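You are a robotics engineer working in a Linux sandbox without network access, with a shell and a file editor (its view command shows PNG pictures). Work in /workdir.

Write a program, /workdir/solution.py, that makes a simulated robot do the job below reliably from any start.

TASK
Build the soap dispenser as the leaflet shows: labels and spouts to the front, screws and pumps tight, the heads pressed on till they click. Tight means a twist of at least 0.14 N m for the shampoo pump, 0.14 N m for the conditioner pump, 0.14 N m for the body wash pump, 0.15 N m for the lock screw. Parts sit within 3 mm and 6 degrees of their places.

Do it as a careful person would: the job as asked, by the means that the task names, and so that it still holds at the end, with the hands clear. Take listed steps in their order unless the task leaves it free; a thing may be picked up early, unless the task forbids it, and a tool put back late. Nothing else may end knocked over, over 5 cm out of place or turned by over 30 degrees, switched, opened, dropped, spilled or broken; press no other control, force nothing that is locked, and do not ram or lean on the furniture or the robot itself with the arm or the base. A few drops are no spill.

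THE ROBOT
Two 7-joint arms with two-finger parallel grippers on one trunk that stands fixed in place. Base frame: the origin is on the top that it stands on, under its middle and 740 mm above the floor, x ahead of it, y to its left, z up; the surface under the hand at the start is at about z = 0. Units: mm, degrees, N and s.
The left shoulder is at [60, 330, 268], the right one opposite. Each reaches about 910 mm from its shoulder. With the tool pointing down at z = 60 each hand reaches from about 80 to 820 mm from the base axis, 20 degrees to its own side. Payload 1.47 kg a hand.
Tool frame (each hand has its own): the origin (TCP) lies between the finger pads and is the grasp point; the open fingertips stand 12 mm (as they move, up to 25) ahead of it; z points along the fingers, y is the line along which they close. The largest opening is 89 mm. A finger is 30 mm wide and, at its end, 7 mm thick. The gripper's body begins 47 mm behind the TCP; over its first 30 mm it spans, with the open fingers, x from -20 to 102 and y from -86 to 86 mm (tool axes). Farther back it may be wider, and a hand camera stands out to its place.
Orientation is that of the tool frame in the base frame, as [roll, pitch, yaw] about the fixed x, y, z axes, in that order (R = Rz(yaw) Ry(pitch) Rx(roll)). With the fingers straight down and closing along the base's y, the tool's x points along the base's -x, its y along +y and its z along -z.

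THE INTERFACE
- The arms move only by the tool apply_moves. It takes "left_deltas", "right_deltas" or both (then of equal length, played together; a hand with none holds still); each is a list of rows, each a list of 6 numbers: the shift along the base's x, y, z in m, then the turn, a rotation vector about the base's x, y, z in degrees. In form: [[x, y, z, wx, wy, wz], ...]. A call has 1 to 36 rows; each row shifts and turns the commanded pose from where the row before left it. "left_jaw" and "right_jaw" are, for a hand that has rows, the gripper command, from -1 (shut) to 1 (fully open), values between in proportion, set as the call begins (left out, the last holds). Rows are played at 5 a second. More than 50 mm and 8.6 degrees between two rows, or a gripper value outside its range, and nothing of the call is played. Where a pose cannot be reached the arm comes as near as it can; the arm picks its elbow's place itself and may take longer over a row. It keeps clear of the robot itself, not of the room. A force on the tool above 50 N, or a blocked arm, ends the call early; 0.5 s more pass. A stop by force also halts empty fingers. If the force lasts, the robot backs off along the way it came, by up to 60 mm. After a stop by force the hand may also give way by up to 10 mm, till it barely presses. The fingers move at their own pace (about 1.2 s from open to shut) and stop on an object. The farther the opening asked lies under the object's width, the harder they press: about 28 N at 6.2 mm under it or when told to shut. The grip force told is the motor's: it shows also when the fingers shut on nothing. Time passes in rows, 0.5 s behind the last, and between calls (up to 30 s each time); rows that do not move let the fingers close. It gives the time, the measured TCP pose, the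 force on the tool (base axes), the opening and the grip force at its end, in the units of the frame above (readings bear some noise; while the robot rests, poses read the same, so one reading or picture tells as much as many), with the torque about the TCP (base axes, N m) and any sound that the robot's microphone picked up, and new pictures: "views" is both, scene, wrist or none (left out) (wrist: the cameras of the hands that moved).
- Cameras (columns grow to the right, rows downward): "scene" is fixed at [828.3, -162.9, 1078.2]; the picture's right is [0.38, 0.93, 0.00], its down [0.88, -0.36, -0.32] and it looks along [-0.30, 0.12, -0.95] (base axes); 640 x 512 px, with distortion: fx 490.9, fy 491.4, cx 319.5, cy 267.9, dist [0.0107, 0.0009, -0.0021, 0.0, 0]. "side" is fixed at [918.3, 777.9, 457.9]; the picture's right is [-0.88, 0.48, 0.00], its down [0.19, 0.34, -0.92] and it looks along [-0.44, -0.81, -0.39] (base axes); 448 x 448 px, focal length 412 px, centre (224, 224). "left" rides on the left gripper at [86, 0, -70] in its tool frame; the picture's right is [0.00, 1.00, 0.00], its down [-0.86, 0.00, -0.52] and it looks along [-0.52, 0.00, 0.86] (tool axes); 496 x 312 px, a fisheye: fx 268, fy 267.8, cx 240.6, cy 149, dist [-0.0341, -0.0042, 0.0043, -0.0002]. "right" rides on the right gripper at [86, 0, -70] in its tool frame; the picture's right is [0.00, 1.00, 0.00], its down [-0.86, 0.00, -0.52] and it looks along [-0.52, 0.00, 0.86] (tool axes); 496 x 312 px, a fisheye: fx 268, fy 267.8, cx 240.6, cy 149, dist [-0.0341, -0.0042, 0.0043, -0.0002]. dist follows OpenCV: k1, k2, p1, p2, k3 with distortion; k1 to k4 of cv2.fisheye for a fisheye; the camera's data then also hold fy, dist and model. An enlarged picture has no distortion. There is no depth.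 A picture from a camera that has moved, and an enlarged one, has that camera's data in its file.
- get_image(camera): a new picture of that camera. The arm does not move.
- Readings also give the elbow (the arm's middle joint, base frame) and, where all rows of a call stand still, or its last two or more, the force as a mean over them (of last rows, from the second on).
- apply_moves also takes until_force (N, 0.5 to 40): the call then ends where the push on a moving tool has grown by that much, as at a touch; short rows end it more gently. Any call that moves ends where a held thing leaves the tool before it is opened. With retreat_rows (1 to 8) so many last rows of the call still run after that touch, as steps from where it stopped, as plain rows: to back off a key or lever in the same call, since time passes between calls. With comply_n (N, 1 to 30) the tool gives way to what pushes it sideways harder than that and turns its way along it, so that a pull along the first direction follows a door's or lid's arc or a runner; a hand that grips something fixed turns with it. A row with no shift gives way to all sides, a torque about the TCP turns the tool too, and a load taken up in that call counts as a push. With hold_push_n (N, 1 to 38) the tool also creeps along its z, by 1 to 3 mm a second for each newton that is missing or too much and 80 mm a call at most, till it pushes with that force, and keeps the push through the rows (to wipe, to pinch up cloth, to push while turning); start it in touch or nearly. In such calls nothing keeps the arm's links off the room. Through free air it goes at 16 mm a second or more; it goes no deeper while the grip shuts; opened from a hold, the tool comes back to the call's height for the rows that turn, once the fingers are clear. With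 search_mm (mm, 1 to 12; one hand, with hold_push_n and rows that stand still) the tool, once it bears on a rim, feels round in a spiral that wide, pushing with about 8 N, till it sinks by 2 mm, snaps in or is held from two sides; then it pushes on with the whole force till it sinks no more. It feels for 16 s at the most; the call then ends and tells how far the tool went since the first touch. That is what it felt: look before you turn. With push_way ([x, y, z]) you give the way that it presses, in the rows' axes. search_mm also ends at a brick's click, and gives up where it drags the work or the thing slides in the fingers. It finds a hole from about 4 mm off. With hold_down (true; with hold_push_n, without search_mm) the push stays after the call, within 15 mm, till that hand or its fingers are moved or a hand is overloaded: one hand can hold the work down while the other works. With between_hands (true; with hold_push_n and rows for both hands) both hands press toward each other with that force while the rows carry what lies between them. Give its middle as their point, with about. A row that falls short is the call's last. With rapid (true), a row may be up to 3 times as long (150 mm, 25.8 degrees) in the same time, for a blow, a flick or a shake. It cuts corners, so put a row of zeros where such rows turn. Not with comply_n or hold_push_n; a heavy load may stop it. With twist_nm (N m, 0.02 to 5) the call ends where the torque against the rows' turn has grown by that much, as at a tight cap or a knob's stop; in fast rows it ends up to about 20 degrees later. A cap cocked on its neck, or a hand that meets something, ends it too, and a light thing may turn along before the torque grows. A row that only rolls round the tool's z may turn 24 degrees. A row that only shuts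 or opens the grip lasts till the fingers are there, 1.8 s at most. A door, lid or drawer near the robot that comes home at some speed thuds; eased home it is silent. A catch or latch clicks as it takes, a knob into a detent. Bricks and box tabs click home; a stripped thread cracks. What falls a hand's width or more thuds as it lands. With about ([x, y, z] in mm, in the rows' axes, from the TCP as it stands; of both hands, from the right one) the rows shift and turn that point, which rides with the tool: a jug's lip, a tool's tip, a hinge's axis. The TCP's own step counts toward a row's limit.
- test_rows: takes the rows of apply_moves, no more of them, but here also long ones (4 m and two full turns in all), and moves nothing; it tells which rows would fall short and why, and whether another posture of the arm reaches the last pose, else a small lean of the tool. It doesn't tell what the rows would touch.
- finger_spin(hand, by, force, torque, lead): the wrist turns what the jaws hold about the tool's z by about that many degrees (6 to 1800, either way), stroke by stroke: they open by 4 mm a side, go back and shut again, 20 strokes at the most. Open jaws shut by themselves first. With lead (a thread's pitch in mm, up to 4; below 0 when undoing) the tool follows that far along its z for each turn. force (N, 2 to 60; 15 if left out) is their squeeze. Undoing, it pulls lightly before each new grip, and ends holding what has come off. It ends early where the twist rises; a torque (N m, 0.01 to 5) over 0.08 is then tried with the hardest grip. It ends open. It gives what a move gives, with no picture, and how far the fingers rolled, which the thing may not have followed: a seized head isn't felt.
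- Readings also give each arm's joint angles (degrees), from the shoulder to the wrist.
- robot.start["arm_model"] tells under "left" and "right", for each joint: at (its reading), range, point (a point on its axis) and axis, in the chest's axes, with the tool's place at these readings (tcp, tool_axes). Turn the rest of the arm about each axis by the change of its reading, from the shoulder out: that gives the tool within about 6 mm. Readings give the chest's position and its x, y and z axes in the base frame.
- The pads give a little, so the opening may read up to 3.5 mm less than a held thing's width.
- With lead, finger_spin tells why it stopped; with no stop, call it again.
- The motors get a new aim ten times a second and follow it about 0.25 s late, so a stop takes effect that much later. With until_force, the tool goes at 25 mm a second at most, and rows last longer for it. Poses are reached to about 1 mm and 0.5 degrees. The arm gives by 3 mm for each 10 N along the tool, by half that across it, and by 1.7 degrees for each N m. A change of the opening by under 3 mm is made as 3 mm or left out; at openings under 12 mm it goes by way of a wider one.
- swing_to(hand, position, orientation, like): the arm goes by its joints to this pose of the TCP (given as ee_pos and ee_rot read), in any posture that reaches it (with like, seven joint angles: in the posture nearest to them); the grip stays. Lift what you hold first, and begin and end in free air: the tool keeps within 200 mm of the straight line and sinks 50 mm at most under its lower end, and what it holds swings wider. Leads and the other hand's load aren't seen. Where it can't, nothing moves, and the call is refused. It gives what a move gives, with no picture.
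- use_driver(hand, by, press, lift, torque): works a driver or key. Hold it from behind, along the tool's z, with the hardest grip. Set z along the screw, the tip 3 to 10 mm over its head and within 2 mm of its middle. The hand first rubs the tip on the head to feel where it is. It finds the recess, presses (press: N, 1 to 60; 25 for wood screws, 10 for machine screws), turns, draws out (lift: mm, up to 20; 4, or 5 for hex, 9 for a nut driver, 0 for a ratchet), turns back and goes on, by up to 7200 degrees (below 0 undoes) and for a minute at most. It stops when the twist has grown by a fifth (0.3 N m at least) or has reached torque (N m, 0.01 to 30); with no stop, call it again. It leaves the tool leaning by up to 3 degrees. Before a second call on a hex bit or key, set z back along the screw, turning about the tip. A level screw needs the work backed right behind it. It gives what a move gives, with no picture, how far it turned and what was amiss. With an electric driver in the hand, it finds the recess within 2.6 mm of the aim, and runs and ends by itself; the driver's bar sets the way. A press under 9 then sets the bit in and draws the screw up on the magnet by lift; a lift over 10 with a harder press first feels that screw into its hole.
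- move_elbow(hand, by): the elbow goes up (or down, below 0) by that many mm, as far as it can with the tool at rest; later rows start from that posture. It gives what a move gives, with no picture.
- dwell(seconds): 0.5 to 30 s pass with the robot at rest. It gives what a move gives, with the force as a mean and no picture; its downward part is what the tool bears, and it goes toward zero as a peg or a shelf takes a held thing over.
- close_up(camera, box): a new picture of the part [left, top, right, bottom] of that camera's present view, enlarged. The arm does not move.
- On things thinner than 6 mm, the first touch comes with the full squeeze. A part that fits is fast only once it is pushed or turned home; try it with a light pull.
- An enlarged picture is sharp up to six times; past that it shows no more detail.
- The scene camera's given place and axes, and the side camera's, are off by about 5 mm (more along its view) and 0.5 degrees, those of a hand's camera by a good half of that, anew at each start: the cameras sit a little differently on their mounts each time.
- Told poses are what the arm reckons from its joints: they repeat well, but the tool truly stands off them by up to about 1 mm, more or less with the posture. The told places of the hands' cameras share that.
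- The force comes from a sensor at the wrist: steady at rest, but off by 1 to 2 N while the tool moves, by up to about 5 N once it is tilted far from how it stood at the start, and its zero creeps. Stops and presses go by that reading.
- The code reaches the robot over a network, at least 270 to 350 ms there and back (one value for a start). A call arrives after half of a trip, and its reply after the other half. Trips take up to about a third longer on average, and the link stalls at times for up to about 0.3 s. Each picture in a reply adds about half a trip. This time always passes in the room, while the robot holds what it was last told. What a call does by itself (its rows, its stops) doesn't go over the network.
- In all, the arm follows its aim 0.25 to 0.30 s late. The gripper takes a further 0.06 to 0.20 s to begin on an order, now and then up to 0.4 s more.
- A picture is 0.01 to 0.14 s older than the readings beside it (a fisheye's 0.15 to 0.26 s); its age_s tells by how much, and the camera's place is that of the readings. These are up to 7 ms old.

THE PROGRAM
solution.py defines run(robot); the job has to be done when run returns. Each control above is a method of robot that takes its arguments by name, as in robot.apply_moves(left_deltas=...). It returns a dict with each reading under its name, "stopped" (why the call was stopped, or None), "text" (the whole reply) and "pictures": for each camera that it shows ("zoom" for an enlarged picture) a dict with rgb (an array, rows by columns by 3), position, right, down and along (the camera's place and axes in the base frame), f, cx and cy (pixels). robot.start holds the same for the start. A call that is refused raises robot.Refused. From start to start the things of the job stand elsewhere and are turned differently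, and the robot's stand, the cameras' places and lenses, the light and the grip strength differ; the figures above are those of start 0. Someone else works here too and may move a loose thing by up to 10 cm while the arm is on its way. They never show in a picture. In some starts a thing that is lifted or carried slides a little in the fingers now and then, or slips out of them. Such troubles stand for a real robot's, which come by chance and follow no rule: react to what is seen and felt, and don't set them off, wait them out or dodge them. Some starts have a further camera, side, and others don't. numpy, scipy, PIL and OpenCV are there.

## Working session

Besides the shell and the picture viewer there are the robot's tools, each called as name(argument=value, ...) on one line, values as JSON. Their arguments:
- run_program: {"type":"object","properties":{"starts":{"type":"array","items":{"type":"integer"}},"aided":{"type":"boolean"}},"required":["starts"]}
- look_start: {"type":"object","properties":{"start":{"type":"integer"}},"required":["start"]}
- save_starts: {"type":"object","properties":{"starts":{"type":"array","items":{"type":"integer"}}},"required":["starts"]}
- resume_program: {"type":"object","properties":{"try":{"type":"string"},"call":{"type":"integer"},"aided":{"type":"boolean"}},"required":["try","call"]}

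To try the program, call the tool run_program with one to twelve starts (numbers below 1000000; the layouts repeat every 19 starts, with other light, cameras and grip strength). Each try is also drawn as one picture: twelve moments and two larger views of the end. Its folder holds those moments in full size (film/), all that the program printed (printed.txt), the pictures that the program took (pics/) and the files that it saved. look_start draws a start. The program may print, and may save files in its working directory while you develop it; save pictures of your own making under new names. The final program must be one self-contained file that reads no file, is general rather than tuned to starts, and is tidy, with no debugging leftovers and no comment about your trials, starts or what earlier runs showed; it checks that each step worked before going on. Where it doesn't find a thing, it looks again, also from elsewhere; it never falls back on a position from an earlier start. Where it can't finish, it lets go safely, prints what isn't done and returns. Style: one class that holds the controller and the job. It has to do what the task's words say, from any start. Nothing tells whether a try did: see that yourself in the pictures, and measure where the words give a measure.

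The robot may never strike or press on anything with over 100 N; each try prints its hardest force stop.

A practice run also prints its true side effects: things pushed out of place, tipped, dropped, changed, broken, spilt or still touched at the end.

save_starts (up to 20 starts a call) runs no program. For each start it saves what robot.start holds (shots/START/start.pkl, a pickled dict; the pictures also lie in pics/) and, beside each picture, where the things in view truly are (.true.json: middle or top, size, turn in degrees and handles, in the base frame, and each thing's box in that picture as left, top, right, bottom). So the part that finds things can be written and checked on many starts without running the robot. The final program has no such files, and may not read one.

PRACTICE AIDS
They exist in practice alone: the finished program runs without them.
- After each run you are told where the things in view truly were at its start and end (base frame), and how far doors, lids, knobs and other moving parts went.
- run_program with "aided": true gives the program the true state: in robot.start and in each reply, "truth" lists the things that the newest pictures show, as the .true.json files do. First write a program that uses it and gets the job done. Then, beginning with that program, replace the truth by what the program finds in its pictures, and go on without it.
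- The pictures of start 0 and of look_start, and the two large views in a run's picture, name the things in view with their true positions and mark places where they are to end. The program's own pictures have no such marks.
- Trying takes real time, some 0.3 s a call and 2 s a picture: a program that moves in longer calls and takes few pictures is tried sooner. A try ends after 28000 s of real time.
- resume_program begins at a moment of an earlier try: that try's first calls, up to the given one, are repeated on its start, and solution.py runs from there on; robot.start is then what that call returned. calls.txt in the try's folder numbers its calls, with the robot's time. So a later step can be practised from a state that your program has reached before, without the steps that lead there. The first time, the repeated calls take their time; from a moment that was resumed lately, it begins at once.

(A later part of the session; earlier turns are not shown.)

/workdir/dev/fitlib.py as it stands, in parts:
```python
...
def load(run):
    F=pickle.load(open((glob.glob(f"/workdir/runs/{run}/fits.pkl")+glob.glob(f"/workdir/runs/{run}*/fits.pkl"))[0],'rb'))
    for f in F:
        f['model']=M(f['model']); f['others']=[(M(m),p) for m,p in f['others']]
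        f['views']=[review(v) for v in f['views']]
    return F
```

```bash
cd /workdir; cat src/e_robot.py; cat build.sh; cat dev/harness.py; cat dev/t3.py; cat lg.sh lq.sh
```

```text
# ---------------------------------------------------------------- the controller and the job

class Failed(Exception):
    """A step did not work."""


class Builder:
    def __init__(self, robot):
        self.robot = robot
        self.state = robot.start
        self.lenses = robot.start["pictures"]
        self.mounts = {camera: np.eye(4) for camera in ("scene", *SIDES)}
        self.tools = {hand: self.reading(hand) for hand in SIDES}  # steadier than single readings
        self.tint = None
        self.places = {}   # the pose of every known thing that is not in a hand or on the stand
        self.mounted = {}  # the poses of the mounted parts in the stand's frame
        self.held = {}     # for a hand: the part's name and its pose in the tool's frame

    # ---- moving

    def call(self, control, **arguments):
        reply = getattr(self.robot, control)(**arguments)
        if "left_ee_pos" in reply:
            self.state = reply
        return reply

    def reading(self, hand):
        pose = shift(*self.state[f"{hand}_ee_pos"])
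        pose[:3, :3] = Rotation.from_euler("xyz", self.state[f"{hand}_ee_rot"], degrees=True).as_matrix()
        return pose

    def gap(self, hand):
        return self.state[f"{hand}_finger_gap"]

    def play(self, hand, rows, opening=None, **options):
        """Plays rows (mm and degrees) in as many calls as it takes; tells whether all were played."""
        aim = self.tools[hand]
        for row in rows:
            aim = shift(*(aim[:3, 3] + row[:3])) @ turn(*row[3:]) @ shift(*-aim[:3, 3]) @ aim
        rows = (np.array(rows) / [1000, 1000, 1000, 1, 1, 1]).tolist()
        if opening is not None:
            options[f"{hand}_jaw"] = float(np.clip(opening / 44.5 - 1, -1, 1))
        for first in range(0, len(rows), 36):
            stopped = self.call("apply_moves", **{f"{hand}_deltas": rows[first:first + 36]}, **options)["stopped"]
            if stopped:
                break
        self.tools[hand] = self.reading(hand) if stopped or differ(aim, self.reading(hand), 1.8, 0.8) else aim
        return not stopped

    def move(self, hand, *poses, step=40.0, rest=2, **options):
        """Goes through the poses in straight lines and rests."""
        rows, start = [], self.tools[hand]
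        for pose in poses:
            way = pose[:3, 3] - start[:3, 3]
            twist = Rotation.from_matrix(pose[:3, :3] @ start[:3, :3].T).as_rotvec(degrees=True)
            count = max(1, math.ceil(max(np.linalg.norm(way) / step, np.linalg.norm(twist) / 8.4)))
            rows += [np.append(way, twist) / count] * count
            start = pose
        return self.play(hand, rows + [np.zeros(6)] * rest, **options)

    def reach(self, hand, *poses, **options):
        """Goes through free air to the last of the poses, and makes sure that it got there."""
        for way in (poses, poses[-1:]):
            if not self.move(hand, *way, **options):
                raise Failed(f"the {hand} hand was stopped: {self.state['stopped']}")
            if not differ(self.tools[hand], poses[-1], 1, 0.5):
                return
        raise Failed(f"the {hand} hand does not reach {poses[-1][:3, 3].round()}")

    def jaws(self, hand, opening):
        self.play(hand, np.zeros((3, 6)), opening)

    def travel(self, hand, goal, opening=None):
        """Goes to a pose over everything in the way, turning the way that suits the wrist."""
        self.raise_elbow(hand)
        start = self.tools[hand]
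        wound = SIDES[hand] * self.state[f"{hand}_joint angles"][6]
        wound += wrap(wrist_turn(hand, start) - wound)
        spin = wrist_turn(hand, goal) - wound + wrap(bearing(hand, goal) - bearing(hand, start))
        lean = Rotation.from_matrix(start[:3, :3].T @ (turn(z=-spin) @ goal)[:3, :3]).as_rotvec(degrees=True)
        count = max(1, math.ceil(max(apart(start, goal) / 39, (abs(spin) + np.linalg.norm(lean)) / 8.2)))
        poses = []
        for share in np.linspace(0, 1, count + 1):
            pose = turn(z=share * spin) @ start @ turn(*(share * lean))
            pose[:3, 3] = start[:3, 3] + share * (goal[:3, 3] - start[:3, 3])
            poses.append(pose)
        needs = np.array([self.safe_height(hand, pose) for pose in poses])
        needs = np.minimum(np.maximum.accumulate(needs), np.maximum.accumulate(needs[::-1])[::-1])
        for pose, need in zip(poses, needs):
            pose[2, 3] = need
        self.reach(hand, *poses, goal, step=48, opening=opening)

    def raise_elbow(self, hand):
        """Keeps the elbow over the arm's line, or the shoulder would wind itself up."""
        aside = apply(turn(z=-bearing(hand, self.tools[hand])), self.state[f"{hand}_elbow"] - shoulder(hand))[1]
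        if abs(aside) > 85:
            self.call("move_elbow", hand=hand, by=100)
            self.tools[hand] = self.reading(hand)

    def safe_height(self, hand, pose):
        """The TCP's height at which the hand and its load pass over the things near this pose."""
        points = apply(pose, self.hand_points(hand, self.gap(hand)))
        rise = 0.0
        for model, place in self.world():
            local = apply(inv(place), points)
            for solid in model:
                if solid.kind == "body":
                    near = clearance(solid._replace(low=-np.inf, high=np.inf), local) < 28
                    if near.any():
                        rise = max(rise, solid.high + 12 - local[near, 2].min())
        return pose[2, 3] + rise

    def hand_points(self, hand, gap):
        """Points on the gripper and on what it holds, in the tool's frame."""
        points = [surface(gripper(round(gap)))]
        if hand in self.held:
            name, grip = self.held[hand]
            points.append(apply(grip, surface(model_of(name))))
        return np.vstack(points)

    def park(self, hand):
        self.travel(hand, shift(330, 540 * SIDES[hand], 330) @ downward(38 * SIDES[hand]))

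    # ---- seeing

    def world(self, without=None):
        """The known things as models and poses."""
        things = dict(self.places, **{name: self.places["stand"] @ pose for name, pose in self.mounted.items()})
        return [(model_of(name), pose) for name, pose in things.items() if name != without]

    def look(self, camera, points):
        """A view that shows these points as large as it can."""
        lens = self.lenses[camera]
        told = self.tools[camera] @ CAMERA if camera in SIDES else camera_pose(lens)
        pixels = project(lens, points, told @ self.mounts[camera])
        size = np.array(lens["rgb"].shape[1::-1])
        low, high = np.clip(pixels.min(0), 0, size), np.clip(pixels.max(0), 0, size)
        if camera in SIDES and (high - low).max() > size[1]:
            picture = self.call("get_image", camera=camera)["pictures"][camera]
        else:
            half = np.maximum((high - low) / 2, size[0] / 12)
            middle = np.clip((low + high) / 2, half, size - half)
            box = [int(round(value)) for value in (*(middle - half), *(middle + half))]
            picture = self.call("close_up", camera=camera, box=box)["pictures"]["zoom"]
        if camera not in SIDES:
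            return make_view(picture, self.mounts[camera])
        self.tools[camera] = camera_pose(picture) @ inv(CAMERA)
        return make_view(picture, self.mounts[camera], [(grown(gripper(round(self.gap(camera)))[:-2], 1.2), self.tools[camera])])

    def look_at(self, camera, model, pose, margin):
        points = apply(pose, surface(model))
        return self.look(camera, np.vstack([points + margin * way for way in np.vstack([np.eye(3), -np.eye(3)])]))

    def overview(self):
        """The table as the scene camera sees it with both arms aside, in three enlarged views."""
        for hand in SIDES:
            self.park(hand)
        return [self.look_at("scene", (Solid(420, 400, 1, 0, 100),), shift(510, y), 0) for y in (-340, 0, 340)]

    def find(self, views, name, area=TABLE):
        """The best place for a part in the views, and how well it is borne out."""
        part = PARTS[name]
        found = []
        for pose in search(views, part, part.floor, area, self.tint):
            pose, score = fit(views, part.model, pose, (3, 3, 0, 0, 0, 3 * bool(part.period)), step=1.5)
            if part.colour:
                score *= min(1, colour_share(views, part, pose, self.tint) / 0.35)
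            if name in ("pan", "grid", "yoke") and self.taken(name, pose):
                score = 0
            found.append((pose, score))
        return max(found, key=lambda each: each[1])

    def taken(self, name, pose):
        """Whether another large part is known to lie at this pose."""
        return any(other != name and clearance(PARTS[other].model[0]._replace(low=-np.inf, high=np.inf),
                                               apply(inv(self.places[other]), pose[:3, 3])) < 10
                   for other in ("stand", "yoke", "grid", "pan") if other in self.places)

    def survey(self):
        views = self.overview()
        rough, _ = self.find(views, "stand")
        self.places["stand"], self.tint = rough, table_tint(views, rough)
        for hand in ("left", "right"):
            self.calibrate_hand(hand)
            self.park(hand)
        told = views[0]["told"]
        self.mounts["scene"] = inv(told) @ self.places["stand"] @ inv(rough) @ told
        for view in views:
            view["pose"] = view["told"] @ self.mounts["scene"]
        for name in list(PARTS)[1:]:
            self.places[name], _ = self.find(views, name)

    def calibrate_hand(self, hand):
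        """Finds how the hand's camera sits from views of the stand on all sides."""
        stand, views = self.places["stand"], []
        inward = stand[:2, 3] - shoulder(hand)[:2]
        middle = shoulder(hand)[:2] + inward * min(1, 620 / np.linalg.norm(inward))
        for spin, height in ((-115, 175), (-40, 215), (40, 165), (115, 190)):
            self.travel(hand, shift(*middle, height) @ downward(heading(inward) + spin))
            views.append(self.look_at(hand, STAND, stand, 10))
        stand, _ = fit(views, STAND, stand, (24, 24, 0, 0, 0, 3), step=3.0)
        for spans, step in (((7, 7, 6, 0, 0, 1), 2.0), ((1, 1, 1, 0, 0, 0.5), 1.0)):
            poses = [refine([view], STAND, fit([view], STAND, stand, spans, step=step)[0], (2, 2, 2, 1, 1, 1))
                     for view in views]
            stand, mount = calibrate(views, STAND, poses)
            for view in views:
                view["pose"] = view["told"] @ mount
        self.places["stand"], self.mounts[hand] = stand, mount
        self.note("calibrated", views, STAND, stand, mount)

    def note(self, *arguments):
        pass

    def measure(self, hand, name, spans):
        """Looks at a thing where it should be; gives the pose that fits best and how well."""
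        model, pose = model_of(name), self.pose_of(name)
        view = self.look_at(hand, model, pose, max(spans[:3]) + 3)
        return fit([view], model, pose, spans, self.world(name) + self.load(hand), step=max(1.0, max(spans[:3]) / 7))

    def pose_of(self, name):
        return self.places[name] if name in self.places else self.places["stand"] @ self.mounted[name]

    def load(self, hand):
        return [(model_of(name), self.tools[hand] @ pose) for name, pose in [self.held[hand]]] if hand in self.held else []

    def check_load(self, hand):
        """Measures how the held part sits in the fingers."""
        name, grip = self.held[hand]
        pads = apply(inv(grip), [0, 0, fingertip(self.gap(hand)) - 3])
        views = [self.look_at(hand, model_of(name), self.tools[hand] @ grip, 12)]
        model, start = moved(model_of(name), *-pads), self.tools[hand] @ grip @ shift(*pads)
        pose, score = fit(views, model, start, (0.4, 0.3, 0.1, 0.3, 0.6, 0.3), self.world())
        slid, better = fit(views, model, start, (10, 0.4, 10, 0.3, 15, 0.3), self.world(), step=1.5)
        if better > score + 0.08:
            pose, score = slid, better
        self.held[hand] = name, inv(self.tools[hand]) @ pose @ shift(*-pads)
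        return score

    # ---- taking and placing

    def strain(self, hand, pose, gap, things):
        """How awkward a pose of the tool is; infinite where it is out of reach or touches things."""
        if stretch(hand, pose) > LONGEST or abs(wrist_turn(hand, pose)) > 160:
            return np.inf
        points = apply(pose, surface(gripper(gap)))
        distances = np.minimum(room(things, points), points[:, 2])
        if distances.min() < 0.3:
            return np.inf
        return (wrist_turn(hand, pose) / 100) ** 4 + 0.02 * np.exp(-distances / 5).sum()

    def plan(self, name, seats):
        """The hand, its pose in the part's frame, and the seat that suit the move best."""
        grip, things = GRIPS[kind_of(name)], self.world(name)
        period = {"screw": 30, "pump": 30, "flask": 360}.get(kind_of(name)) or PARTS[name].period
        gap, options = round(grip.width + 10), []
        for hand in SIDES:
            if SIDES[hand] * self.places[name][1, 3] < -100:
                continue
            for yaw in (0, 180):
                for pitch in (0, -12, 12) if kind_of(name) == "screw" else (0,):
                    height = grip.height + 15.5 * math.sin(math.radians(abs(pitch))) * 0
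                    hold = shift(0, grip.y, height) @ downward(yaw, pitch) @ shift(z=-fingertip(grip.width))
                    takes = [(self.strain(hand, self.places[name] @ turn(z=spin) @ hold, gap, things), spin)
                             for spin in range(0, 360, period)]
                    sets = [(self.strain(hand, seat @ hold, gap - 4, things), k) for k, seat in enumerate(seats)]
                    options.append((min(takes)[0] + min(sets)[0] + abs(pitch) / 10, hand, hold, min(takes)[1], seats[min(sets)[1]]))
        cost, hand, hold, spin, seat = min(options, key=lambda option: option[0])
        self.note("plan", name, hand, round(cost, 2), spin)
        if cost == np.inf:
            raise Failed(f"no grip for the {name}")
        self.places[name] = self.places[name] @ turn(z=spin)
        return hand, hold, seat

    def take(self, hand, name, hold):
        width = GRIPS[kind_of(name)].width
        self.travel(hand, shift(z=45) @ self.places[name] @ hold, width + 14)
        round_ = kind_of(name) in ("screw", "pump")
        self.places[name], score = self.measure(hand, name, (8, 8, 0, 0, 0, 0 if round_ else 3))
        goal = self.places[name] @ hold
        self.reach(hand, shift(z=40) @ goal, shift(z=22) @ goal, rest=0)
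        if not self.move(hand, goal, step=5, until_force=6):
            raise Failed("touched")
        self.jaws(hand, 0)
        self.held[hand] = name, inv(hold)
        del self.places[name]
        self.reach(hand, shift(z=20) @ goal, step=5)

    def lower(self, hand, goal, force=4.0, step=1.5, beyond=2.0):
        """Goes down to a pose and a little farther, till it touches; gives how far above it that was."""
        self.move(hand, shift(z=-beyond) @ goal, step=step, rest=1, until_force=force)
        return self.reading(hand)[2, 3] - goal[2, 3]

    def insert(self, hand, seat, depth, target="stand"):
        """Brings the held part over its seat (in the target's frame), and lowers it into it."""
        name, grip = self.held[hand]
        self.travel(hand, shift(z=depth + 35) @ self.pose_of(target) @ seat @ inv(grip))
        self.check_load(hand)
        pose, score = self.measure(hand, target, (3, 3, 0.5, 0, 0, 1 if target == "stand" else 0))
        if target == "stand":
            self.places["stand"] = pose
        goal = pose @ seat @ inv(self.held[hand][1])
        self.reach(hand, shift(z=depth + 30) @ goal, shift(z=depth + 4) @ goal, step=10, rest=1)
        short = self.lower(hand, goal)
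        self.note("short", name, round(short, 1))
        return short

    def release(self, hand):
        name, grip = self.held.pop(hand)
        self.mounted[name] = inv(self.places["stand"]) @ self.tools[hand] @ grip
        self.jaws(hand, GRIPS[kind_of(name)].width + 10)
        self.reach(hand, shift(z=45) @ self.tools[hand], step=15)

    def mount(self, name, seats, depth):
        stand = self.places["stand"]
        hand, hold, seat = self.plan(name, [stand @ seat for seat in seats])
        for other in SIDES:
            if other != hand and abs(self.tools[other][1, 3]) < 500:
                self.park(other)
        self.take(hand, name, hold)
        self.insert(hand, inv(stand) @ seat, depth)
        self.release(hand)
        self.measure(hand, name, (2, 2, 2, 0.5, 0.5, 1))
#!/bin/bash
# ./build.sh            final program;  ./build.sh dev/tN.py   with harness and test script
cd /workdir
if [ -z "$1" ]; then cat src/*.py > solution.py; else cat src/*.py dev/harness.py "$1" > solution.py; fi
python3 -m py_compile solution.py && (python3 -m pyflakes solution.py 2>/dev/null | grep -v "imported but\|redefinition" | head; true)


# ================= development harness (not part of the final program)
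import pickle, time, traceback, base64, zlib, os
np.set_printoptions(suppress=True, precision=2, linewidth=170)
def xyzw(p): return np.array([*p[:3,3],yaw_of(p),lean_of(p)])
def six(p): return np.array([*p[:3,3],*Rotation.from_matrix(p[:3,:3]).as_rotvec(degrees=True)])
def draw(view,items,gain=1.3,others=()):
    im=(255*(view['rgb'][...,::-1]/255.)**(1/gain)).astype(np.uint8).copy()
    for model,pose in items:
        pts,px,n=visible_edges(view,model,pose,spacing(model),others)
        if not len(pts): continue
        o,t=nearest_edges(view,px,n,max(.45/grain(view,apply(pose,pts.mean(0))),1))
        for p,k in zip(px,t): cv2.circle(im,tuple(int(v) for v in p*16),14,(0,255,0) if k>.5 else(0,0,255),-1,cv2.LINE_AA,4)
    return im
def slim(v): return {k:x for k,x in v.items() if k not in('image','fields')}
T0=time.time(); LOG=[]; FITS=[]; COUNT=[0]; LOUD=[False]
def log(*a):
    line=f'[{COUNT[0]} {time.time()-T0:.0f}] '+' '.join(str(x) for x in a); LOG.append(line)
    if LOUD[0]: print(line)
    open('log.txt','a').write(line+'\n')
_fit=fit
def fit(views,model,pose,spans,others=(),step=1.0):
    t=time.time(); r=_fit(views,model,pose,spans,others,step)
    if len(views)!=3 or views[0]['rgb'].shape[1]!=640:
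        k=len(FITS); FITS.append(dict(views=[slim(v) for v in views],model=[tuple(s) for s in model],start=pose,spans=spans,others=[([tuple(s) for s in m],p) for m,p in others],step=step,pose=r[0],score=r[1],call=COUNT[0]))
        for v in FITS[-1]['views']: v['screens']=[([tuple(s) for s in m],p) for m,p in v['screens']]
        name=[n for n,m in globals().items() if n.isupper() and m is model]
        log(f'  fit{k}',name[0] if name else '?',xyzw(r[0]),'d',six(inv(pose)@r[0]),f'score {r[1]:.2f} {time.time()-t:.1f}s')
        im=draw(views[-1],[(model,r[0])],others=others); cv2.putText(im,f'{k} c{COUNT[0]} {r[1]:.2f}',(3,14),0,.5,(0,255,255),1); cv2.imwrite(f'fit{k:03}.jpg',im)
    return r
class Dev(Builder):
    truth={}
    def call(self,control,**a):
        COUNT[0]+=1
        r=Builder.call(self,control,**a)
        for t in r.get('truth') or []:
            old=self.truth.get(t['name']); self.truth[t['name']]=t
            if t['name']!='lock screw' and old and np.abs(np.array(old['centre'])-t['centre']).max()>0.5 and 'tray' not in t['name'] and 'towel' not in t['name'] and 'leaflet' not in t['name']: log('      TRUE',t['name'],t['centre'],t['yaw'],'tilt',t['tilt'])
        sc=[(t['centre'],t['tilt']) for t in r.get('truth') or [] if t['name']=='lock screw']
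        new=[x for x in sc if x not in self.truth.setdefault('screws',[])]
        if new: self.truth['screws']+=new; log('      TRUE screw',new)
        if control not in('get_image','close_up'):
            h='left' if any('left' in str(k) for k in list(a)+[a.get('hand')]) else 'right'
            opts={k:v for k,v in a.items() if 'deltas' not in k}
            extra={k:v for k,v in r.items() if k not in self.robot.start and k!='truth' and 'mean force' not in k and 'joints allow' not in k and not k.startswith('stopped in') and not (control=='move_elbow' and 'out of reach' in k)}
            if control=='test_rows': log('   ',r['text'][:600].replace('\n',' / '))
            else: log('   ',h[0],control if control!='apply_moves' else len(a[h+'_deltas']),opts or '',f"t{r['t']:.0f}",xyzw(self.reading(h))[:3],f'y{tool_yaw(self.reading(h)):.0f} l{180-lean_of(self.reading(h)):.1f}','F',np.array(r[h+'_wrist_force']),'T',np.array(r[h+'_torque']),'gap',r[h+'_finger_gap'],r[h+'_gripper_force'],'J',[round(j) for j in r[h+'_joint angles']],(r['stopped'] or '')[:18],extra or '')
            if control not in('apply_moves','test_rows','move_elbow') or (r['stopped'] and 'as much as was asked' not in r['stopped']): log('      TEXT',' / '.join(l for l in r['text'].split('\n') if not l.startswith(('left_','right_','chest','t:','left joints','right joints')))[:500])
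        return r
    def note(self,what,*a):
        if what=='calibrated':
            views,model,pose,mount=a; log('mount',six(mount),'stand',xyzw(pose),[round(agreement([v],model,pose),2) for v in views])
        else: log(what,*a)
    def checkpoint(self,tag):
        d={k:v for k,v in self.__dict__.items() if k not in('robot','state')}
        pickle.dump(d,open(f'ck_{COUNT[0]}.pkl','wb')); log('CHECKPOINT',tag)
    @classmethod
    def resume(cls,robot,path):
        b=cls.__new__(cls); b.__dict__.update(pickle.load(open(path,'rb'))); b.robot=robot; b.state=robot.start; b.truth={}
        COUNT[0]=int(path.split('_')[-1][:-4]); return b
    def snap(self,tag,centre,half=130):
        v=self.look_at('scene',(Solid(2*half,2*half,1,0,half),),shift(*centre[:2]),0); cv2.imwrite(f'snap_{COUNT[0]}_{tag}.jpg',v['rgb'][...,::-1]); return v
def guarded(f):
    def run(robot):
        try: f(robot)
        except Exception: log(traceback.format_exc()); print(traceback.format_exc()[-900:])
        finally: pickle.dump(FITS,open('fits.pkl','wb'))
    return run
def quick(b,hands,names):
    views=b.overview(); rough,_=b.find(views,'stand'); b.places['stand'],b.tint=rough,table_tint(views,rough)
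    for h in hands: b.calibrate_hand(h); b.park(h)
    told=views[0]['told']; b.mounts['scene']=inv(told)@b.places['stand']@inv(rough)@told
    for v in views: v['pose']=v['told']@b.mounts['scene']
    for n in names: b.places[n],_=b.find(views,n); log(n,xyzw(b.places[n]))
def do(b,c,h,**k): r=b.call(c,hand=h,**k); b.tools[h]=b.reading(h); return r
def front(b,n): b.places[n]=b.places[n]@turn(z=90*round((90-yaw_of(b.places[n]))/90))
both=lambda p:[p,p@turn(z=180)]
ring=lambda p:[p@turn(z=a) for a in range(0,360,30)]
@guarded
def run(robot):
    b=Dev(robot); sx=[t for t in robot.start['truth'] if 'stand' in t['name']][0]['centre'][0]; h='left'
    if sx in(460,496):
        quick(b,['left'],['key','block','grid'])
        B=b.places['block']; b.places['a screw']=min([B@shift(k*22) for k in(-1,1)],key=lambda p:p[1,3])
        S=b.places['stand']; seat=max([shift(k*POST_X,POCKET_Y,POST_TOP-5.5) for k in(-1,1)],key=lambda p:(S@p)[1,3])
        hand,hold,st=b.plan('a screw',ring(S@seat))
        b.take(h,'a screw',hold); short=b.insert(h,inv(S)@st,5.5)
        if short>2: b.play(h,np.zeros((3,6)),hold_push_n=8,search_mm=3); b.tools[h]=b.reading(h)
        b.release(h); b.measure(h,'a screw',(1,1,3,0,0,0)); b.checkpoint('screw in post')
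        top=b.places['stand']@seat@shift(z=24)
        hand,hold,st=b.plan('key',ring(top)); home=b.places['key']; b.take(h,'key',hold); b.reach(h,shift(z=30)@b.tools[h])
        b.travel(h,shift(z=25)@st@hold); b.check_load(h); g=st@inv(b.held[h][1]); b.reach(h,shift(z=6)@g,step=8); b.checkpoint('key over')
        b.look_at(h,SCREW,top@shift(z=-24),12)
        for i in range(4):
            r=do(b,'use_driver',h,by=3000,press=10,lift=5,torque=.28); b.look_at(h,SCREW,top@shift(z=-27),12)
            if r['stopped'] or 'twist' in r['text']: break
            t=b.tools[h]; g=st@turn(z=tool_yaw(t)-tool_yaw(st@hold))@inv(b.held[h][1]); g[2,3]=t[2,3]; b.move(h,g)
        b.checkpoint('driven')
        b.move(h,shift(z=15)@b.tools[h],step=3); b.check_load(h); b.measure(h,'a screw',(1,1,7,0,0,0))
    elif sx in(492,449):
        quick(b,['left','right'],['orange flask','orange pump','green pump','blue pump','orange head','key'])
        n='orange flask'; front(b,n)
        b.mount(n,[shift(-POCKET_PITCH,POCKET_Y,PLATE)],10.3); b.park('right'); b.checkpoint('flask')
        F=b.pose_of(n)
        hand,hold,st=b.plan('orange pump',ring(F@shift(z=126-105)))
        b.take(h,'orange pump',hold); b.reach(h,shift(z=100)@b.tools[h]); b.insert(h,inv(F)@st,105,n); b.checkpoint('pump over')
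        b.move(h,shift(z=-16)@b.tools[h],step=1.5,until_force=5); b.checkpoint('pump on')
        for by in(180,180,720):
            r=do(b,'finger_spin',h,by=by,lead=3.0,force=15,torque=.22); b.look_at(h,PUMP,F@shift(z=12),5)
            if r['stopped']: break
        b.checkpoint('pump tight'); b.release(h); pose,_=b.measure(h,'orange pump',(1,1,5,0,0,0)); b.mounted['orange pump']=inv(b.places['stand'])@pose
        S=b.places['stand']; seat=flat(*pose[:2,3],pose[2,3]+138.6,yaw_of(S)-90)
        hand,hold,st=b.plan('orange head',[seat]); b.take(h,'orange head',hold); b.insert(h,inv(b.pose_of('orange pump'))@st,0,'orange pump'); b.checkpoint('head over')
        for f in(5,10,20,30):
            b.move(h,shift(z=-16)@b.tools[h],step=1.5,until_force=f); b.look_at(h,HEAD,seat@shift(z=-8),12)
        b.release(h); b.measure(h,'orange head',(2,2,6,0,0,5)); b.checkpoint('head')
    elif sx==557:
        quick(b,['left'],[]); S=b.places['stand']
        for f in(4,8,14):
            p=S@flat(-60,-75,0,90)@shift(z=3+25)@downward(90); b.travel(h,shift(z=30)@p,0); b.reach(h,p)
            b.move(h,shift(*(S[:3,1]*25))@p,step=2,until_force=f); b.reach(h,p,shift(z=120)@p); b.measure(h,'stand',(15,15,0,0,0,6))
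    else:
        b.survey(); b.checkpoint('survey')
        b.mount('pan',both(shift(0,PAN_Y,PLATE)),3.3); b.checkpoint('pan')
        b.mount('grid',both(shift(0,PAN_Y,PLATE+PAN_FLOOR)),10); b.checkpoint('grid')
        for k,c in enumerate(COLOURS):
            n=c+' flask'; front(b,n); b.mount(n,[shift((k-1)*POCKET_PITCH,POCKET_Y,PLATE)],10); b.checkpoint(n)
        b.mount('yoke',both(shift(0,POCKET_Y,POST_TOP)),20); b.checkpoint('yoke')
#!/bin/bash
# ./lg.sh RUN START [from call] [to call] [width]
awk -v a=${3:-0} -v b=${4:-99999} '{n=$1; gsub(/\[/,"",n); if ($1 ~ /^\[/) c=n+0; if (c>=a && c<=b) print}' runs/$1_start$2/log.txt | sed -E "s/ +/ /g; s/\[ /[/g; s/ \]/]/g; s/'(left|right)_jaw': (-?[0-9]\.[0-9]{1,2})[0-9]*/jaw \2/; s/'hand': '[a-z]*',? ?//; s/^\[([0-9]+) [0-9]+\]/\1/" | cut -c1-${5:-260}
#!/bin/bash
# short log
./lg.sh $1 $2 ${3:-0} ${4:-99999} 400 | grep -v "CHECKPOINT" | sed -E "s/ T \[[^]]*\]//; s/ J \[[^]]*\]//; s/'until_force'/uf/; s/ [0-9.]+s$//; s/stopped in row/STOP/" | cut -c1-${5:-170}
```

```bash
cd /workdir; ls shots/0 shots/0/pics; python3 - <<'E'
import json,glob
f=sorted(glob.glob('shots/0/**/*scene*.true.json',recursive=True))[0]
for t in json.load(open(f)): print(t)
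E
nproc; free -g; cat dev/fitlib.py dev/vis.py; cat mont.py
```

```text
shots/0:
pics
start.pkl

shots/0/pics:
000_left.json
000_left.png
000_left.true.json
000_right.json
000_right.png
000_right.true.json
000_scene.json
000_scene.png
000_scene.true.json
000_side.json
000_side.png
000_side.true.json
time_s
things
2
               total        used        free      shared  buff/cache   available
Mem:               3           0           3           0           0           3
Swap:              0           0           0
exec(open('/workdir/dev/vis.py').read())
def six(p): return np.array([*p[:3,3],*Rotation.from_matrix(p[:3,:3]).as_rotvec(degrees=True)])
def M(m): return tuple(Solid(*s) for s in m)
def load(run):
    F=pickle.load(open((glob.glob(f"/workdir/runs/{run}/fits.pkl")+glob.glob(f"/workdir/runs/{run}*/fits.pkl"))[0],'rb'))
    for f in F:
        f['model']=M(f['model']); f['others']=[(M(m),p) for m,p in f['others']]
        f['views']=[review(v) for v in f['views']]
    return F
import sys,pickle,glob,time; sys.path.insert(0,'/workdir')
from mont import mont
for f in sorted(glob.glob('/workdir/src/[a-d]_*.py')): exec(compile(open(f).read(),f,'exec'))
np.set_printoptions(suppress=True,precision=2,linewidth=160)
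def draw(view,items,gain=1.3,scale=1,others=()):
    im=(255*(np.clip(view['rgb'][...,::-1],0,255)/255.)**(1/gain)).astype(np.uint8).copy()
    if scale!=1: im=cv2.resize(im,None,fx=scale,fy=scale,interpolation=cv2.INTER_CUBIC)
    for model,pose in items:
        pts,px,n=visible_edges(view,model,pose,spacing(model),others)
        if not len(pts): continue
        o,t=nearest_edges(view,px,n,max(.45/grain(view,apply(pose,pts.mean(0))),1))
        for p,k in zip(px,t): cv2.circle(im,tuple(int(v) for v in((p+.5)*scale-.5)*16),14,(0,255,0) if k>.5 else(0,0,255),-1,cv2.LINE_AA,4)
    return im
def xyzw(p): return np.array([*p[:3,3],yaw_of(p),lean_of(p)])
def dims(groups,build,par,free,windows=(1,.7,.5,.4,.4,.3,.3),slack=(3,3,0,0,0,2)):
    """groups: list of [views,pose]; fits named dims + poses"""
    par=dict(par); slack=np.array(slack,float)
    for w in windows:
        A=[];b=[];W=[]; m=build(**par); st=spacing(m); n=len(free)+6*len(groups)
        for gi,(views,pose) in enumerate(groups):
            for v in views:
                eye=apply(inv(pose),v['pose'][:3,3]); P,T,s=contour(m,eye,st); s[s]=in_sight(v,apply(pose,P[s]))
                pts,px,nn=visible_edges(v,m,pose,st)
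                if len(pts)<5: continue
                win=max(w/grain(v,apply(pose,pts.mean(0))),1.5); o,t=nearest_edges(v,px,nn,win)
                R=np.zeros((len(pts),n)); R[:,len(free)+6*gi:len(free)+6*gi+6]=np.einsum('ni,nij->nj',nn,motion(v,pts,pose))*slack
                for k,f in enumerate(free):
                    for e in(1e-4,-1e-4):
                        P2=contour(build(**{**par,f:par[f]+e}),eye,st)[0]
                        if len(P2)==len(P) and np.abs(P2-P).max()<.01: R[:,k]=((project(v,apply(pose,P2[s]))-px)*nn).sum(1)/e; break
                A.append(R);b.append(o);W.append(t/(1+(o/(.4*win))**2))
        A=np.vstack(A);b=np.concatenate(b);W=np.concatenate(W)
        x=np.linalg.solve(A.T@(A*W[:,None])+np.eye(n)*3,A.T@(W*b))
        for k,f in enumerate(free): par[f]+=x[k]
        for gi,g in enumerate(groups): g[1]=g[1]@nudge(x[len(free)+6*gi:len(free)+6*gi+6]*slack)
    print({k:round(float(v),2) for k,v in par.items()},'rms px',round(float(np.sqrt((W*b*b).sum()/W.sum())),2))
    return par

def review(v,at=None):
    """a stored view made ready again"""
    pose=v['pose']; sc=[(tuple(Solid(*s) for s in m),p) for m,p in v['screens']]
    pic={k:x for k,x in v.items() if k not in('image','fields')}
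    if at is not None and pic.get('model') is None: pic=shrunk(pic,grain(v,at)/.12)
    w=make_view(pic,np.eye(4),sc); w['pose']=pose; return w
import sys,cv2,numpy as np
def mont(files,out,cols=2,scale=1.0):
    ims=[cv2.imread(f) if isinstance(f,str) else f for f in files]
    ims=[cv2.resize(i,None,fx=scale,fy=scale,interpolation=cv2.INTER_AREA if scale<1 else cv2.INTER_CUBIC) for i in ims]
    h=max(i.shape[0] for i in ims); w=max(i.shape[1] for i in ims)
    rows=(len(ims)+cols-1)//cols
    M=np.zeros((rows*h,cols*w,3),np.uint8)
    for k,i in enumerate(ims):
        M[k//cols*h:k//cols*h+i.shape[0],k%cols*w:k%cols*w+i.shape[1]]=i
    cv2.imwrite(out,M)
if __name__=='__main__':
    mont(sys.argv[4:],sys.argv[1],int(sys.argv[2]),float(sys.argv[3]))
```

View /workdir/start0/pics/000_scene.png

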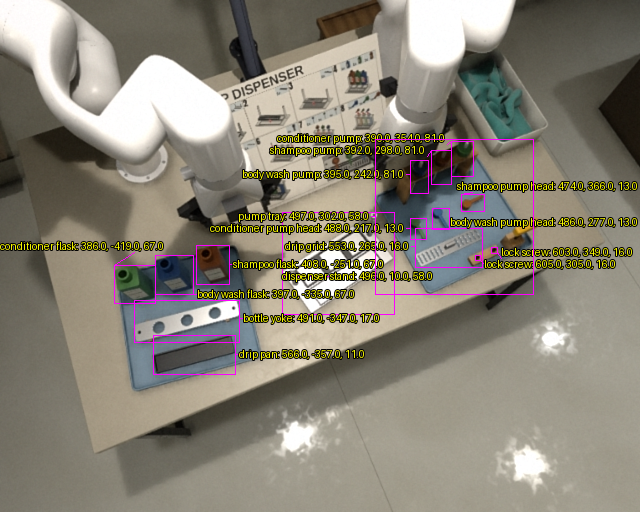

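View /workdir/runs/012_start25/fit018.jpg

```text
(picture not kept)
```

```bash
cd /workdir; python3 - <<'E'
import json,glob,numpy as np
for t in json.load(open('shots/0/pics/000_scene.true.json'))['things']: print({k:v for k,v in t.items() if k!='box'})
names={}
for s in range(19):
    T={}
    for f in glob.glob(f'shots/{s}/pics/*.true.json'):
        for t in json.load(open(f))['things']:
            T[t['name']+(str(t['centre']) if t['name']=='lock screw' else '')]=t
    for n in T: names.setdefault(T[n]['name'],[]).append(s)
print({k:len(v) for k,v in names.items()})
E
```

```text
{'name': 'dispenser stand', 'centre': [496.0, 10.0, 58.0], 'size': [230.0, 120.0, 115.0], 'yaw': 102.0, 'tilt': 0, 'foot_top_z': [0.0, 115.0]}
{'name': 'shampoo flask', 'centre': [408.0, -251.0, 67.0], 'size': [46.0, 46.0, 126.0], 'yaw': 83.0, 'tilt': 0, 'foot_top_z': [4.0, 130.0]}
{'name': 'body wash flask', 'centre': [397.0, -335.0, 67.0], 'size': [46.0, 46.0, 126.0], 'yaw': 83.0, 'tilt': 0, 'foot_top_z': [4.0, 130.0]}
{'name': 'conditioner flask', 'centre': [386.0, -419.0, 67.0], 'size': [46.0, 46.0, 126.0], 'yaw': 83.0, 'tilt': 0, 'foot_top_z': [4.0, 130.0]}
{'name': 'drip grid', 'centre': [553.0, 265.0, 16.0], 'size': [162.0, 32.0, 23.0], 'yaw': 93.0, 'tilt': 0, 'foot_top_z': [4.0, 27.0]}
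{'name': 'bottle yoke', 'centre': [491.0, -347.0, 17.0], 'size': [228.0, 40.0, 6.0], 'yaw': 83.0, 'tilt': 0, 'foot_top_z': [14.0, 20.0]}
{'name': 'drip pan', 'centre': [566.0, -357.0, 11.0], 'size': [170.0, 40.0, 14.0], 'yaw': 83.0, 'tilt': 0, 'foot_top_z': [4.0, 18.0]}
{'name': 'shampoo pump', 'centre': [392.0, 298.0, 81.0], 'size': [33.0, 33.0, 139.0], 'yaw': 93.0, 'tilt': 0, 'foot_top_z': [11.0, 150.0]}
{'name': 'body wash pump', 'centre': [395.0, 242.0, 81.0], 'size': [33.0, 33.0, 139.0], 'yaw': 93.0, 'tilt': 0, 'foot_top_z': [11.0, 150.0]}
{'name': 'conditioner pump', 'centre': [390.0, 354.0, 81.0], 'size': [33.0, 33.0, 139.0], 'yaw': 93.0, 'tilt': 0, 'foot_top_z': [11.0, 150.0]}
{'name': 'shampoo pump head', 'centre': [474.0, 366.0, 13.0], 'size': [22.0, 57.0, 18.0], 'yaw': -175.0, 'tilt': 0, 'foot_top_z': [4.0, 22.0]}
{'name': 'conditioner pump head', 'centre': [488.0, 217.0, 13.0], 'size': [22.0, 57.0, 18.0], 'yaw': 93.0, 'tilt': 0, 'foot_top_z': [4.0, 22.0]}
{'name': 'lock screw', 'centre': [603.0, 349.0, 16.0], 'size': [10.0, 10.0, 24.0], 'yaw': 93.0, 'tilt': 0, 'foot_top_z': [4.0, 28.0]}
{'name': 'body wash pump head', 'centre': [486.0, 277.0, 13.0], 'size': [22.0, 57.0, 18.0], 'yaw': 93.0, 'tilt': 0, 'foot_top_z': [4.0, 22.0]}
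{'name': 'lock screw', 'centre': [605.0, 305.0, 16.0], 'size': [10.0, 10.0, 24.0], 'yaw': 93.0, 'tilt': 0, 'foot_top_z': [4.0, 28.0]}
{'name': 'pump tray', 'centre': [497.0, 302.0, 58.0], 'size': [280.0, 270.0, 116.0], 'yaw': 93.0, 'tilt': 0, 'foot_top_z': [0.0, 116.0]}
{'dispenser stand': 19, 'shampoo flask': 19, 'body wash flask': 19, 'conditioner flask': 19, 'drip grid': 19, 'bottle yoke': 19, 'drip pan': 19, 'shampoo pump': 19, 'body wash pump': 19, 'conditioner pump': 19, 'shampoo pump head': 19, 'conditioner pump head': 19, 'lock screw': 37, 'body wash pump head': 19, 'pump tray': 7, 'soap dispenser leaflet': 13}
```

```bash
cd /workdir; ./lq.sh 012 25 0 30 200; ls runs/012_start25/pics | head -20
```

```text
1 TRUE screw [([653.0, 295.0, 16.0], 0)]
1 l 31 t7 [329.7 540.2 329.1] y38 l0.2 F [-0.1 0.1 0.2] gap 88.8 0.0 
2 r 31 t14 [331.2 -539.4 330.7] y-38 l0.2 F [0.1 -0.1 -0.1] gap 88.8 0.1 
5 TRUE screw [([640.0, 335.0, 16.0], 0)]
6 l 27 t35 [543.8 -0.2 175.] y211 l0.1 F [-0.1 0.3 -0.1] gap 88.8 0.1 
8 l 14 t39 [544.6 0.7 215.] y-74 l0.0 F [0.1 0.1 -0.3] gap 88.8 0.0 
10 l 14 t44 [544.9 0.4 164.9] y6 l0.0 F [-0.1 0.1 0.5] gap 88.8 0.1 
12 l 14 t48 [544.4 0.6 190.4] y81 l0.2 F [-0.3 -0.2 0.3] gap 88.8 0.1 
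13 fit0 STAND [536.1 -3.05 0. 110.5 0.] d [-0.34 9.39 0. 0. 0. 0.13] score 0.40
13 fit1 STAND [533.13 -1.14 1.51 110.52 0.] d [2.82 2.12 1.51 0. 0. 0.01] score 0.74
13 fit2 STAND [536.69 -4.69 1.7 110.53 0.] d [-1.74 0.02 1.7 0. 0. 0.03] score 0.87
13 fit3 STAND [541.41 -1.29 0.87 110.46 0.] d [-0.21 -5.59 0.87 0. 0. -0.05] score 0.81
13 fit4 STAND [539.73 2.99 1.74 110.58 0.] d [4.38 -5.52 1.74 0. 0. 0.07] score 0.90
13 fit5 STAND [537.3 -0.56 -0.27 110.59 0.] d [-0.05 0.14 -0.27 0. 0. 0.01] score 0.74
13 fit6 STAND [537.34 -0.46 0.07 110.58 0.] d [0.02 0.07 0.07 0. 0. -0.01] score 0.90
13 fit7 STAND [537.72 -0. 0.08 110.55 0.] d [0.32 -0.45 0.08 0. 0. -0.04] score 0.82
13 fit8 STAND [537.5 -0.55 0.17 110.61 0.] d [-0.11 -0.05 0.17 0. 0. 0.02] score 0.90
13 mount [-0.6 1.98 3.33 -0.1 -0.21 -0.13] stand [537.42 -0.46 0. 110.59 0.] [0.73, 0.88, 0.76, 0.9]
14 l 19 t65 [329.4 540.7 328.9] y38 l0.1 F [-0.2 -0.2 0.3] gap 88.8 0.0 
15 r 19 t70 [537.8 0.5 175.8] y-80 l0.2 F [0.3 -0.3 0.4] gap 88.8 0.0 
17 r 14 t74 [537.2 0.5 215.7] y-5 l0.2 F [-0.1 0.2 0.2] gap 88.8 0.0 
19 r 14 t78 [537.1 0.7 164.4] y75 l0.3 F [0.3 -0.1 0.2] gap 88.8 0.1 
21 r 14 t82 [537.6 -0.3 190.5] y150 l0.2 F [0.2 0. 0.1] gap 88.8 0.0 
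22 fit9 STAND [537.4 -0.38 0. 111.08 0.] d [0.08 -0.01 0. 0. 0. 0.49] score 0.33
22 fit10 STAND [534.91 -1.02 2.48 110.09 0.] d [0.3 2.55 2.48 0. 0. -0.99] score 0.83
22 fit11 STAND [537.3 -3.06 2.35 110.04 0.] d [-2.47 1.06 2.35 0. 0. -1.04] score 0.87
22 fit12 STAND [540.18 -1.38 2.34 110.03 0.] d [-1.93 -2.24 2.34 0. 0. -1.05] score 0.87
22 fit13 STAND [538.68 1.77 2.85 110.05 0.] d [1.55 -1.97 2.85 0. 0. -1.03] score 0.83
22 fit14 STAND [537.55 -0.56 0.03 110.04 0.] d [-0. -0.02 0.03 0. 0. 0.02] score 0.83
22 fit15 STAND [537.45 -0.52 -0.52 110. 0.] d [0.07 0.06 -0.52 0. 0. -0.02] score 0.84
22 fit16 STAND [537.58 -0.72 -0.2 110. 0.] d [-0.16 0.01 -0.2 0. 0. -0.02] score 0.88
22 fit17 STAND [537.37 -0.51 0.27 110. 0.] d [0.11 0.13 0.27 0. 0. -0.02] score 0.83
22 mount [-2.88 -1.02 2.14 0.05 0.04 0.08] stand [537.53 -0.57 0. 110.02 0.] [0.83, 0.81, 0.87, 0.81]
23 r move_elbow {'by': 100} t93 [536.8 -0.7 190.2] y150 l0.2 F [0.4 0. 0.2] gap 88.8 0.1 
24 r 27 t100 [330.2 -538.7 330.1] y-38 l0.3 F [0.4 0.1 0.5] gap 88.8 0.0 
24 plan pan left 0.61 0
25 l move_elbow {'by': 100} t131 [329.7 540.4 329.4] y38 l0.1 F [0. 0. 0.1] gap 88.8 0.0 
26 l 20 {jaw -0.62} t138 [355.2 65.7 79.7] y269 l0.3 F [-0.1 0.2 0.3] gap 16.8 0.1 
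27 fit18 PAN [333.16 64.43 4. 89.97 0.] d [-1.23 3.18 0. 0. 0. 0.65] score 0.60
28 l 2 t140 [352.5 64. 59.3] y270 l0.3 F [2.3 0.2 4.3] gap 16.8 0.1 
29 l 1 t141 [351.9 64.6 56.8] y-90 l0.1 F [2.4 0.4 3.3] gap 16.4 0.0 
30 l 7 {uf: 6} t143 [351.1 65. 54.] y-90 l0.0 F [-0.3 -0.3 0.1] gap 16.8 0.2 STOP 3 ( 
30 Traceback (most recent call last):
 File "solution.py", line 985, in run
 try: f(robot)
 ~^^^^^^^
 File "solution.py", line 1044, in run
 b.mount('pan',both(shift(0,PAN_Y,PLATE)),3.3); b.checkpoint('pan')
 ~~~~~~~^^^^^^^^^^^^^^^^^^^^^^^^^^^^^^^^^^^^^^
 File "solution.py", line 916, in mount
 self.take(hand, name, hold)
 ~~~~~~~~~^^^^^^^^^^^^^^^^^^
 File "solution.py", line 879, in take
 raise Failed("touched")
<run_path>.Failed: touched

000_left.json
000_left.png
000_right.json
000_right.png
000_scene.json
000_scene.png
000_side.json
000_side.png
005_zoom.json
005_zoom.png
006_zoom.json
006_zoom.png
007_zoom.json
007_zoom.png
010_left.json
010_left.png
012_zoom.json
012_zoom.png
015_left.json
015_left.png
```

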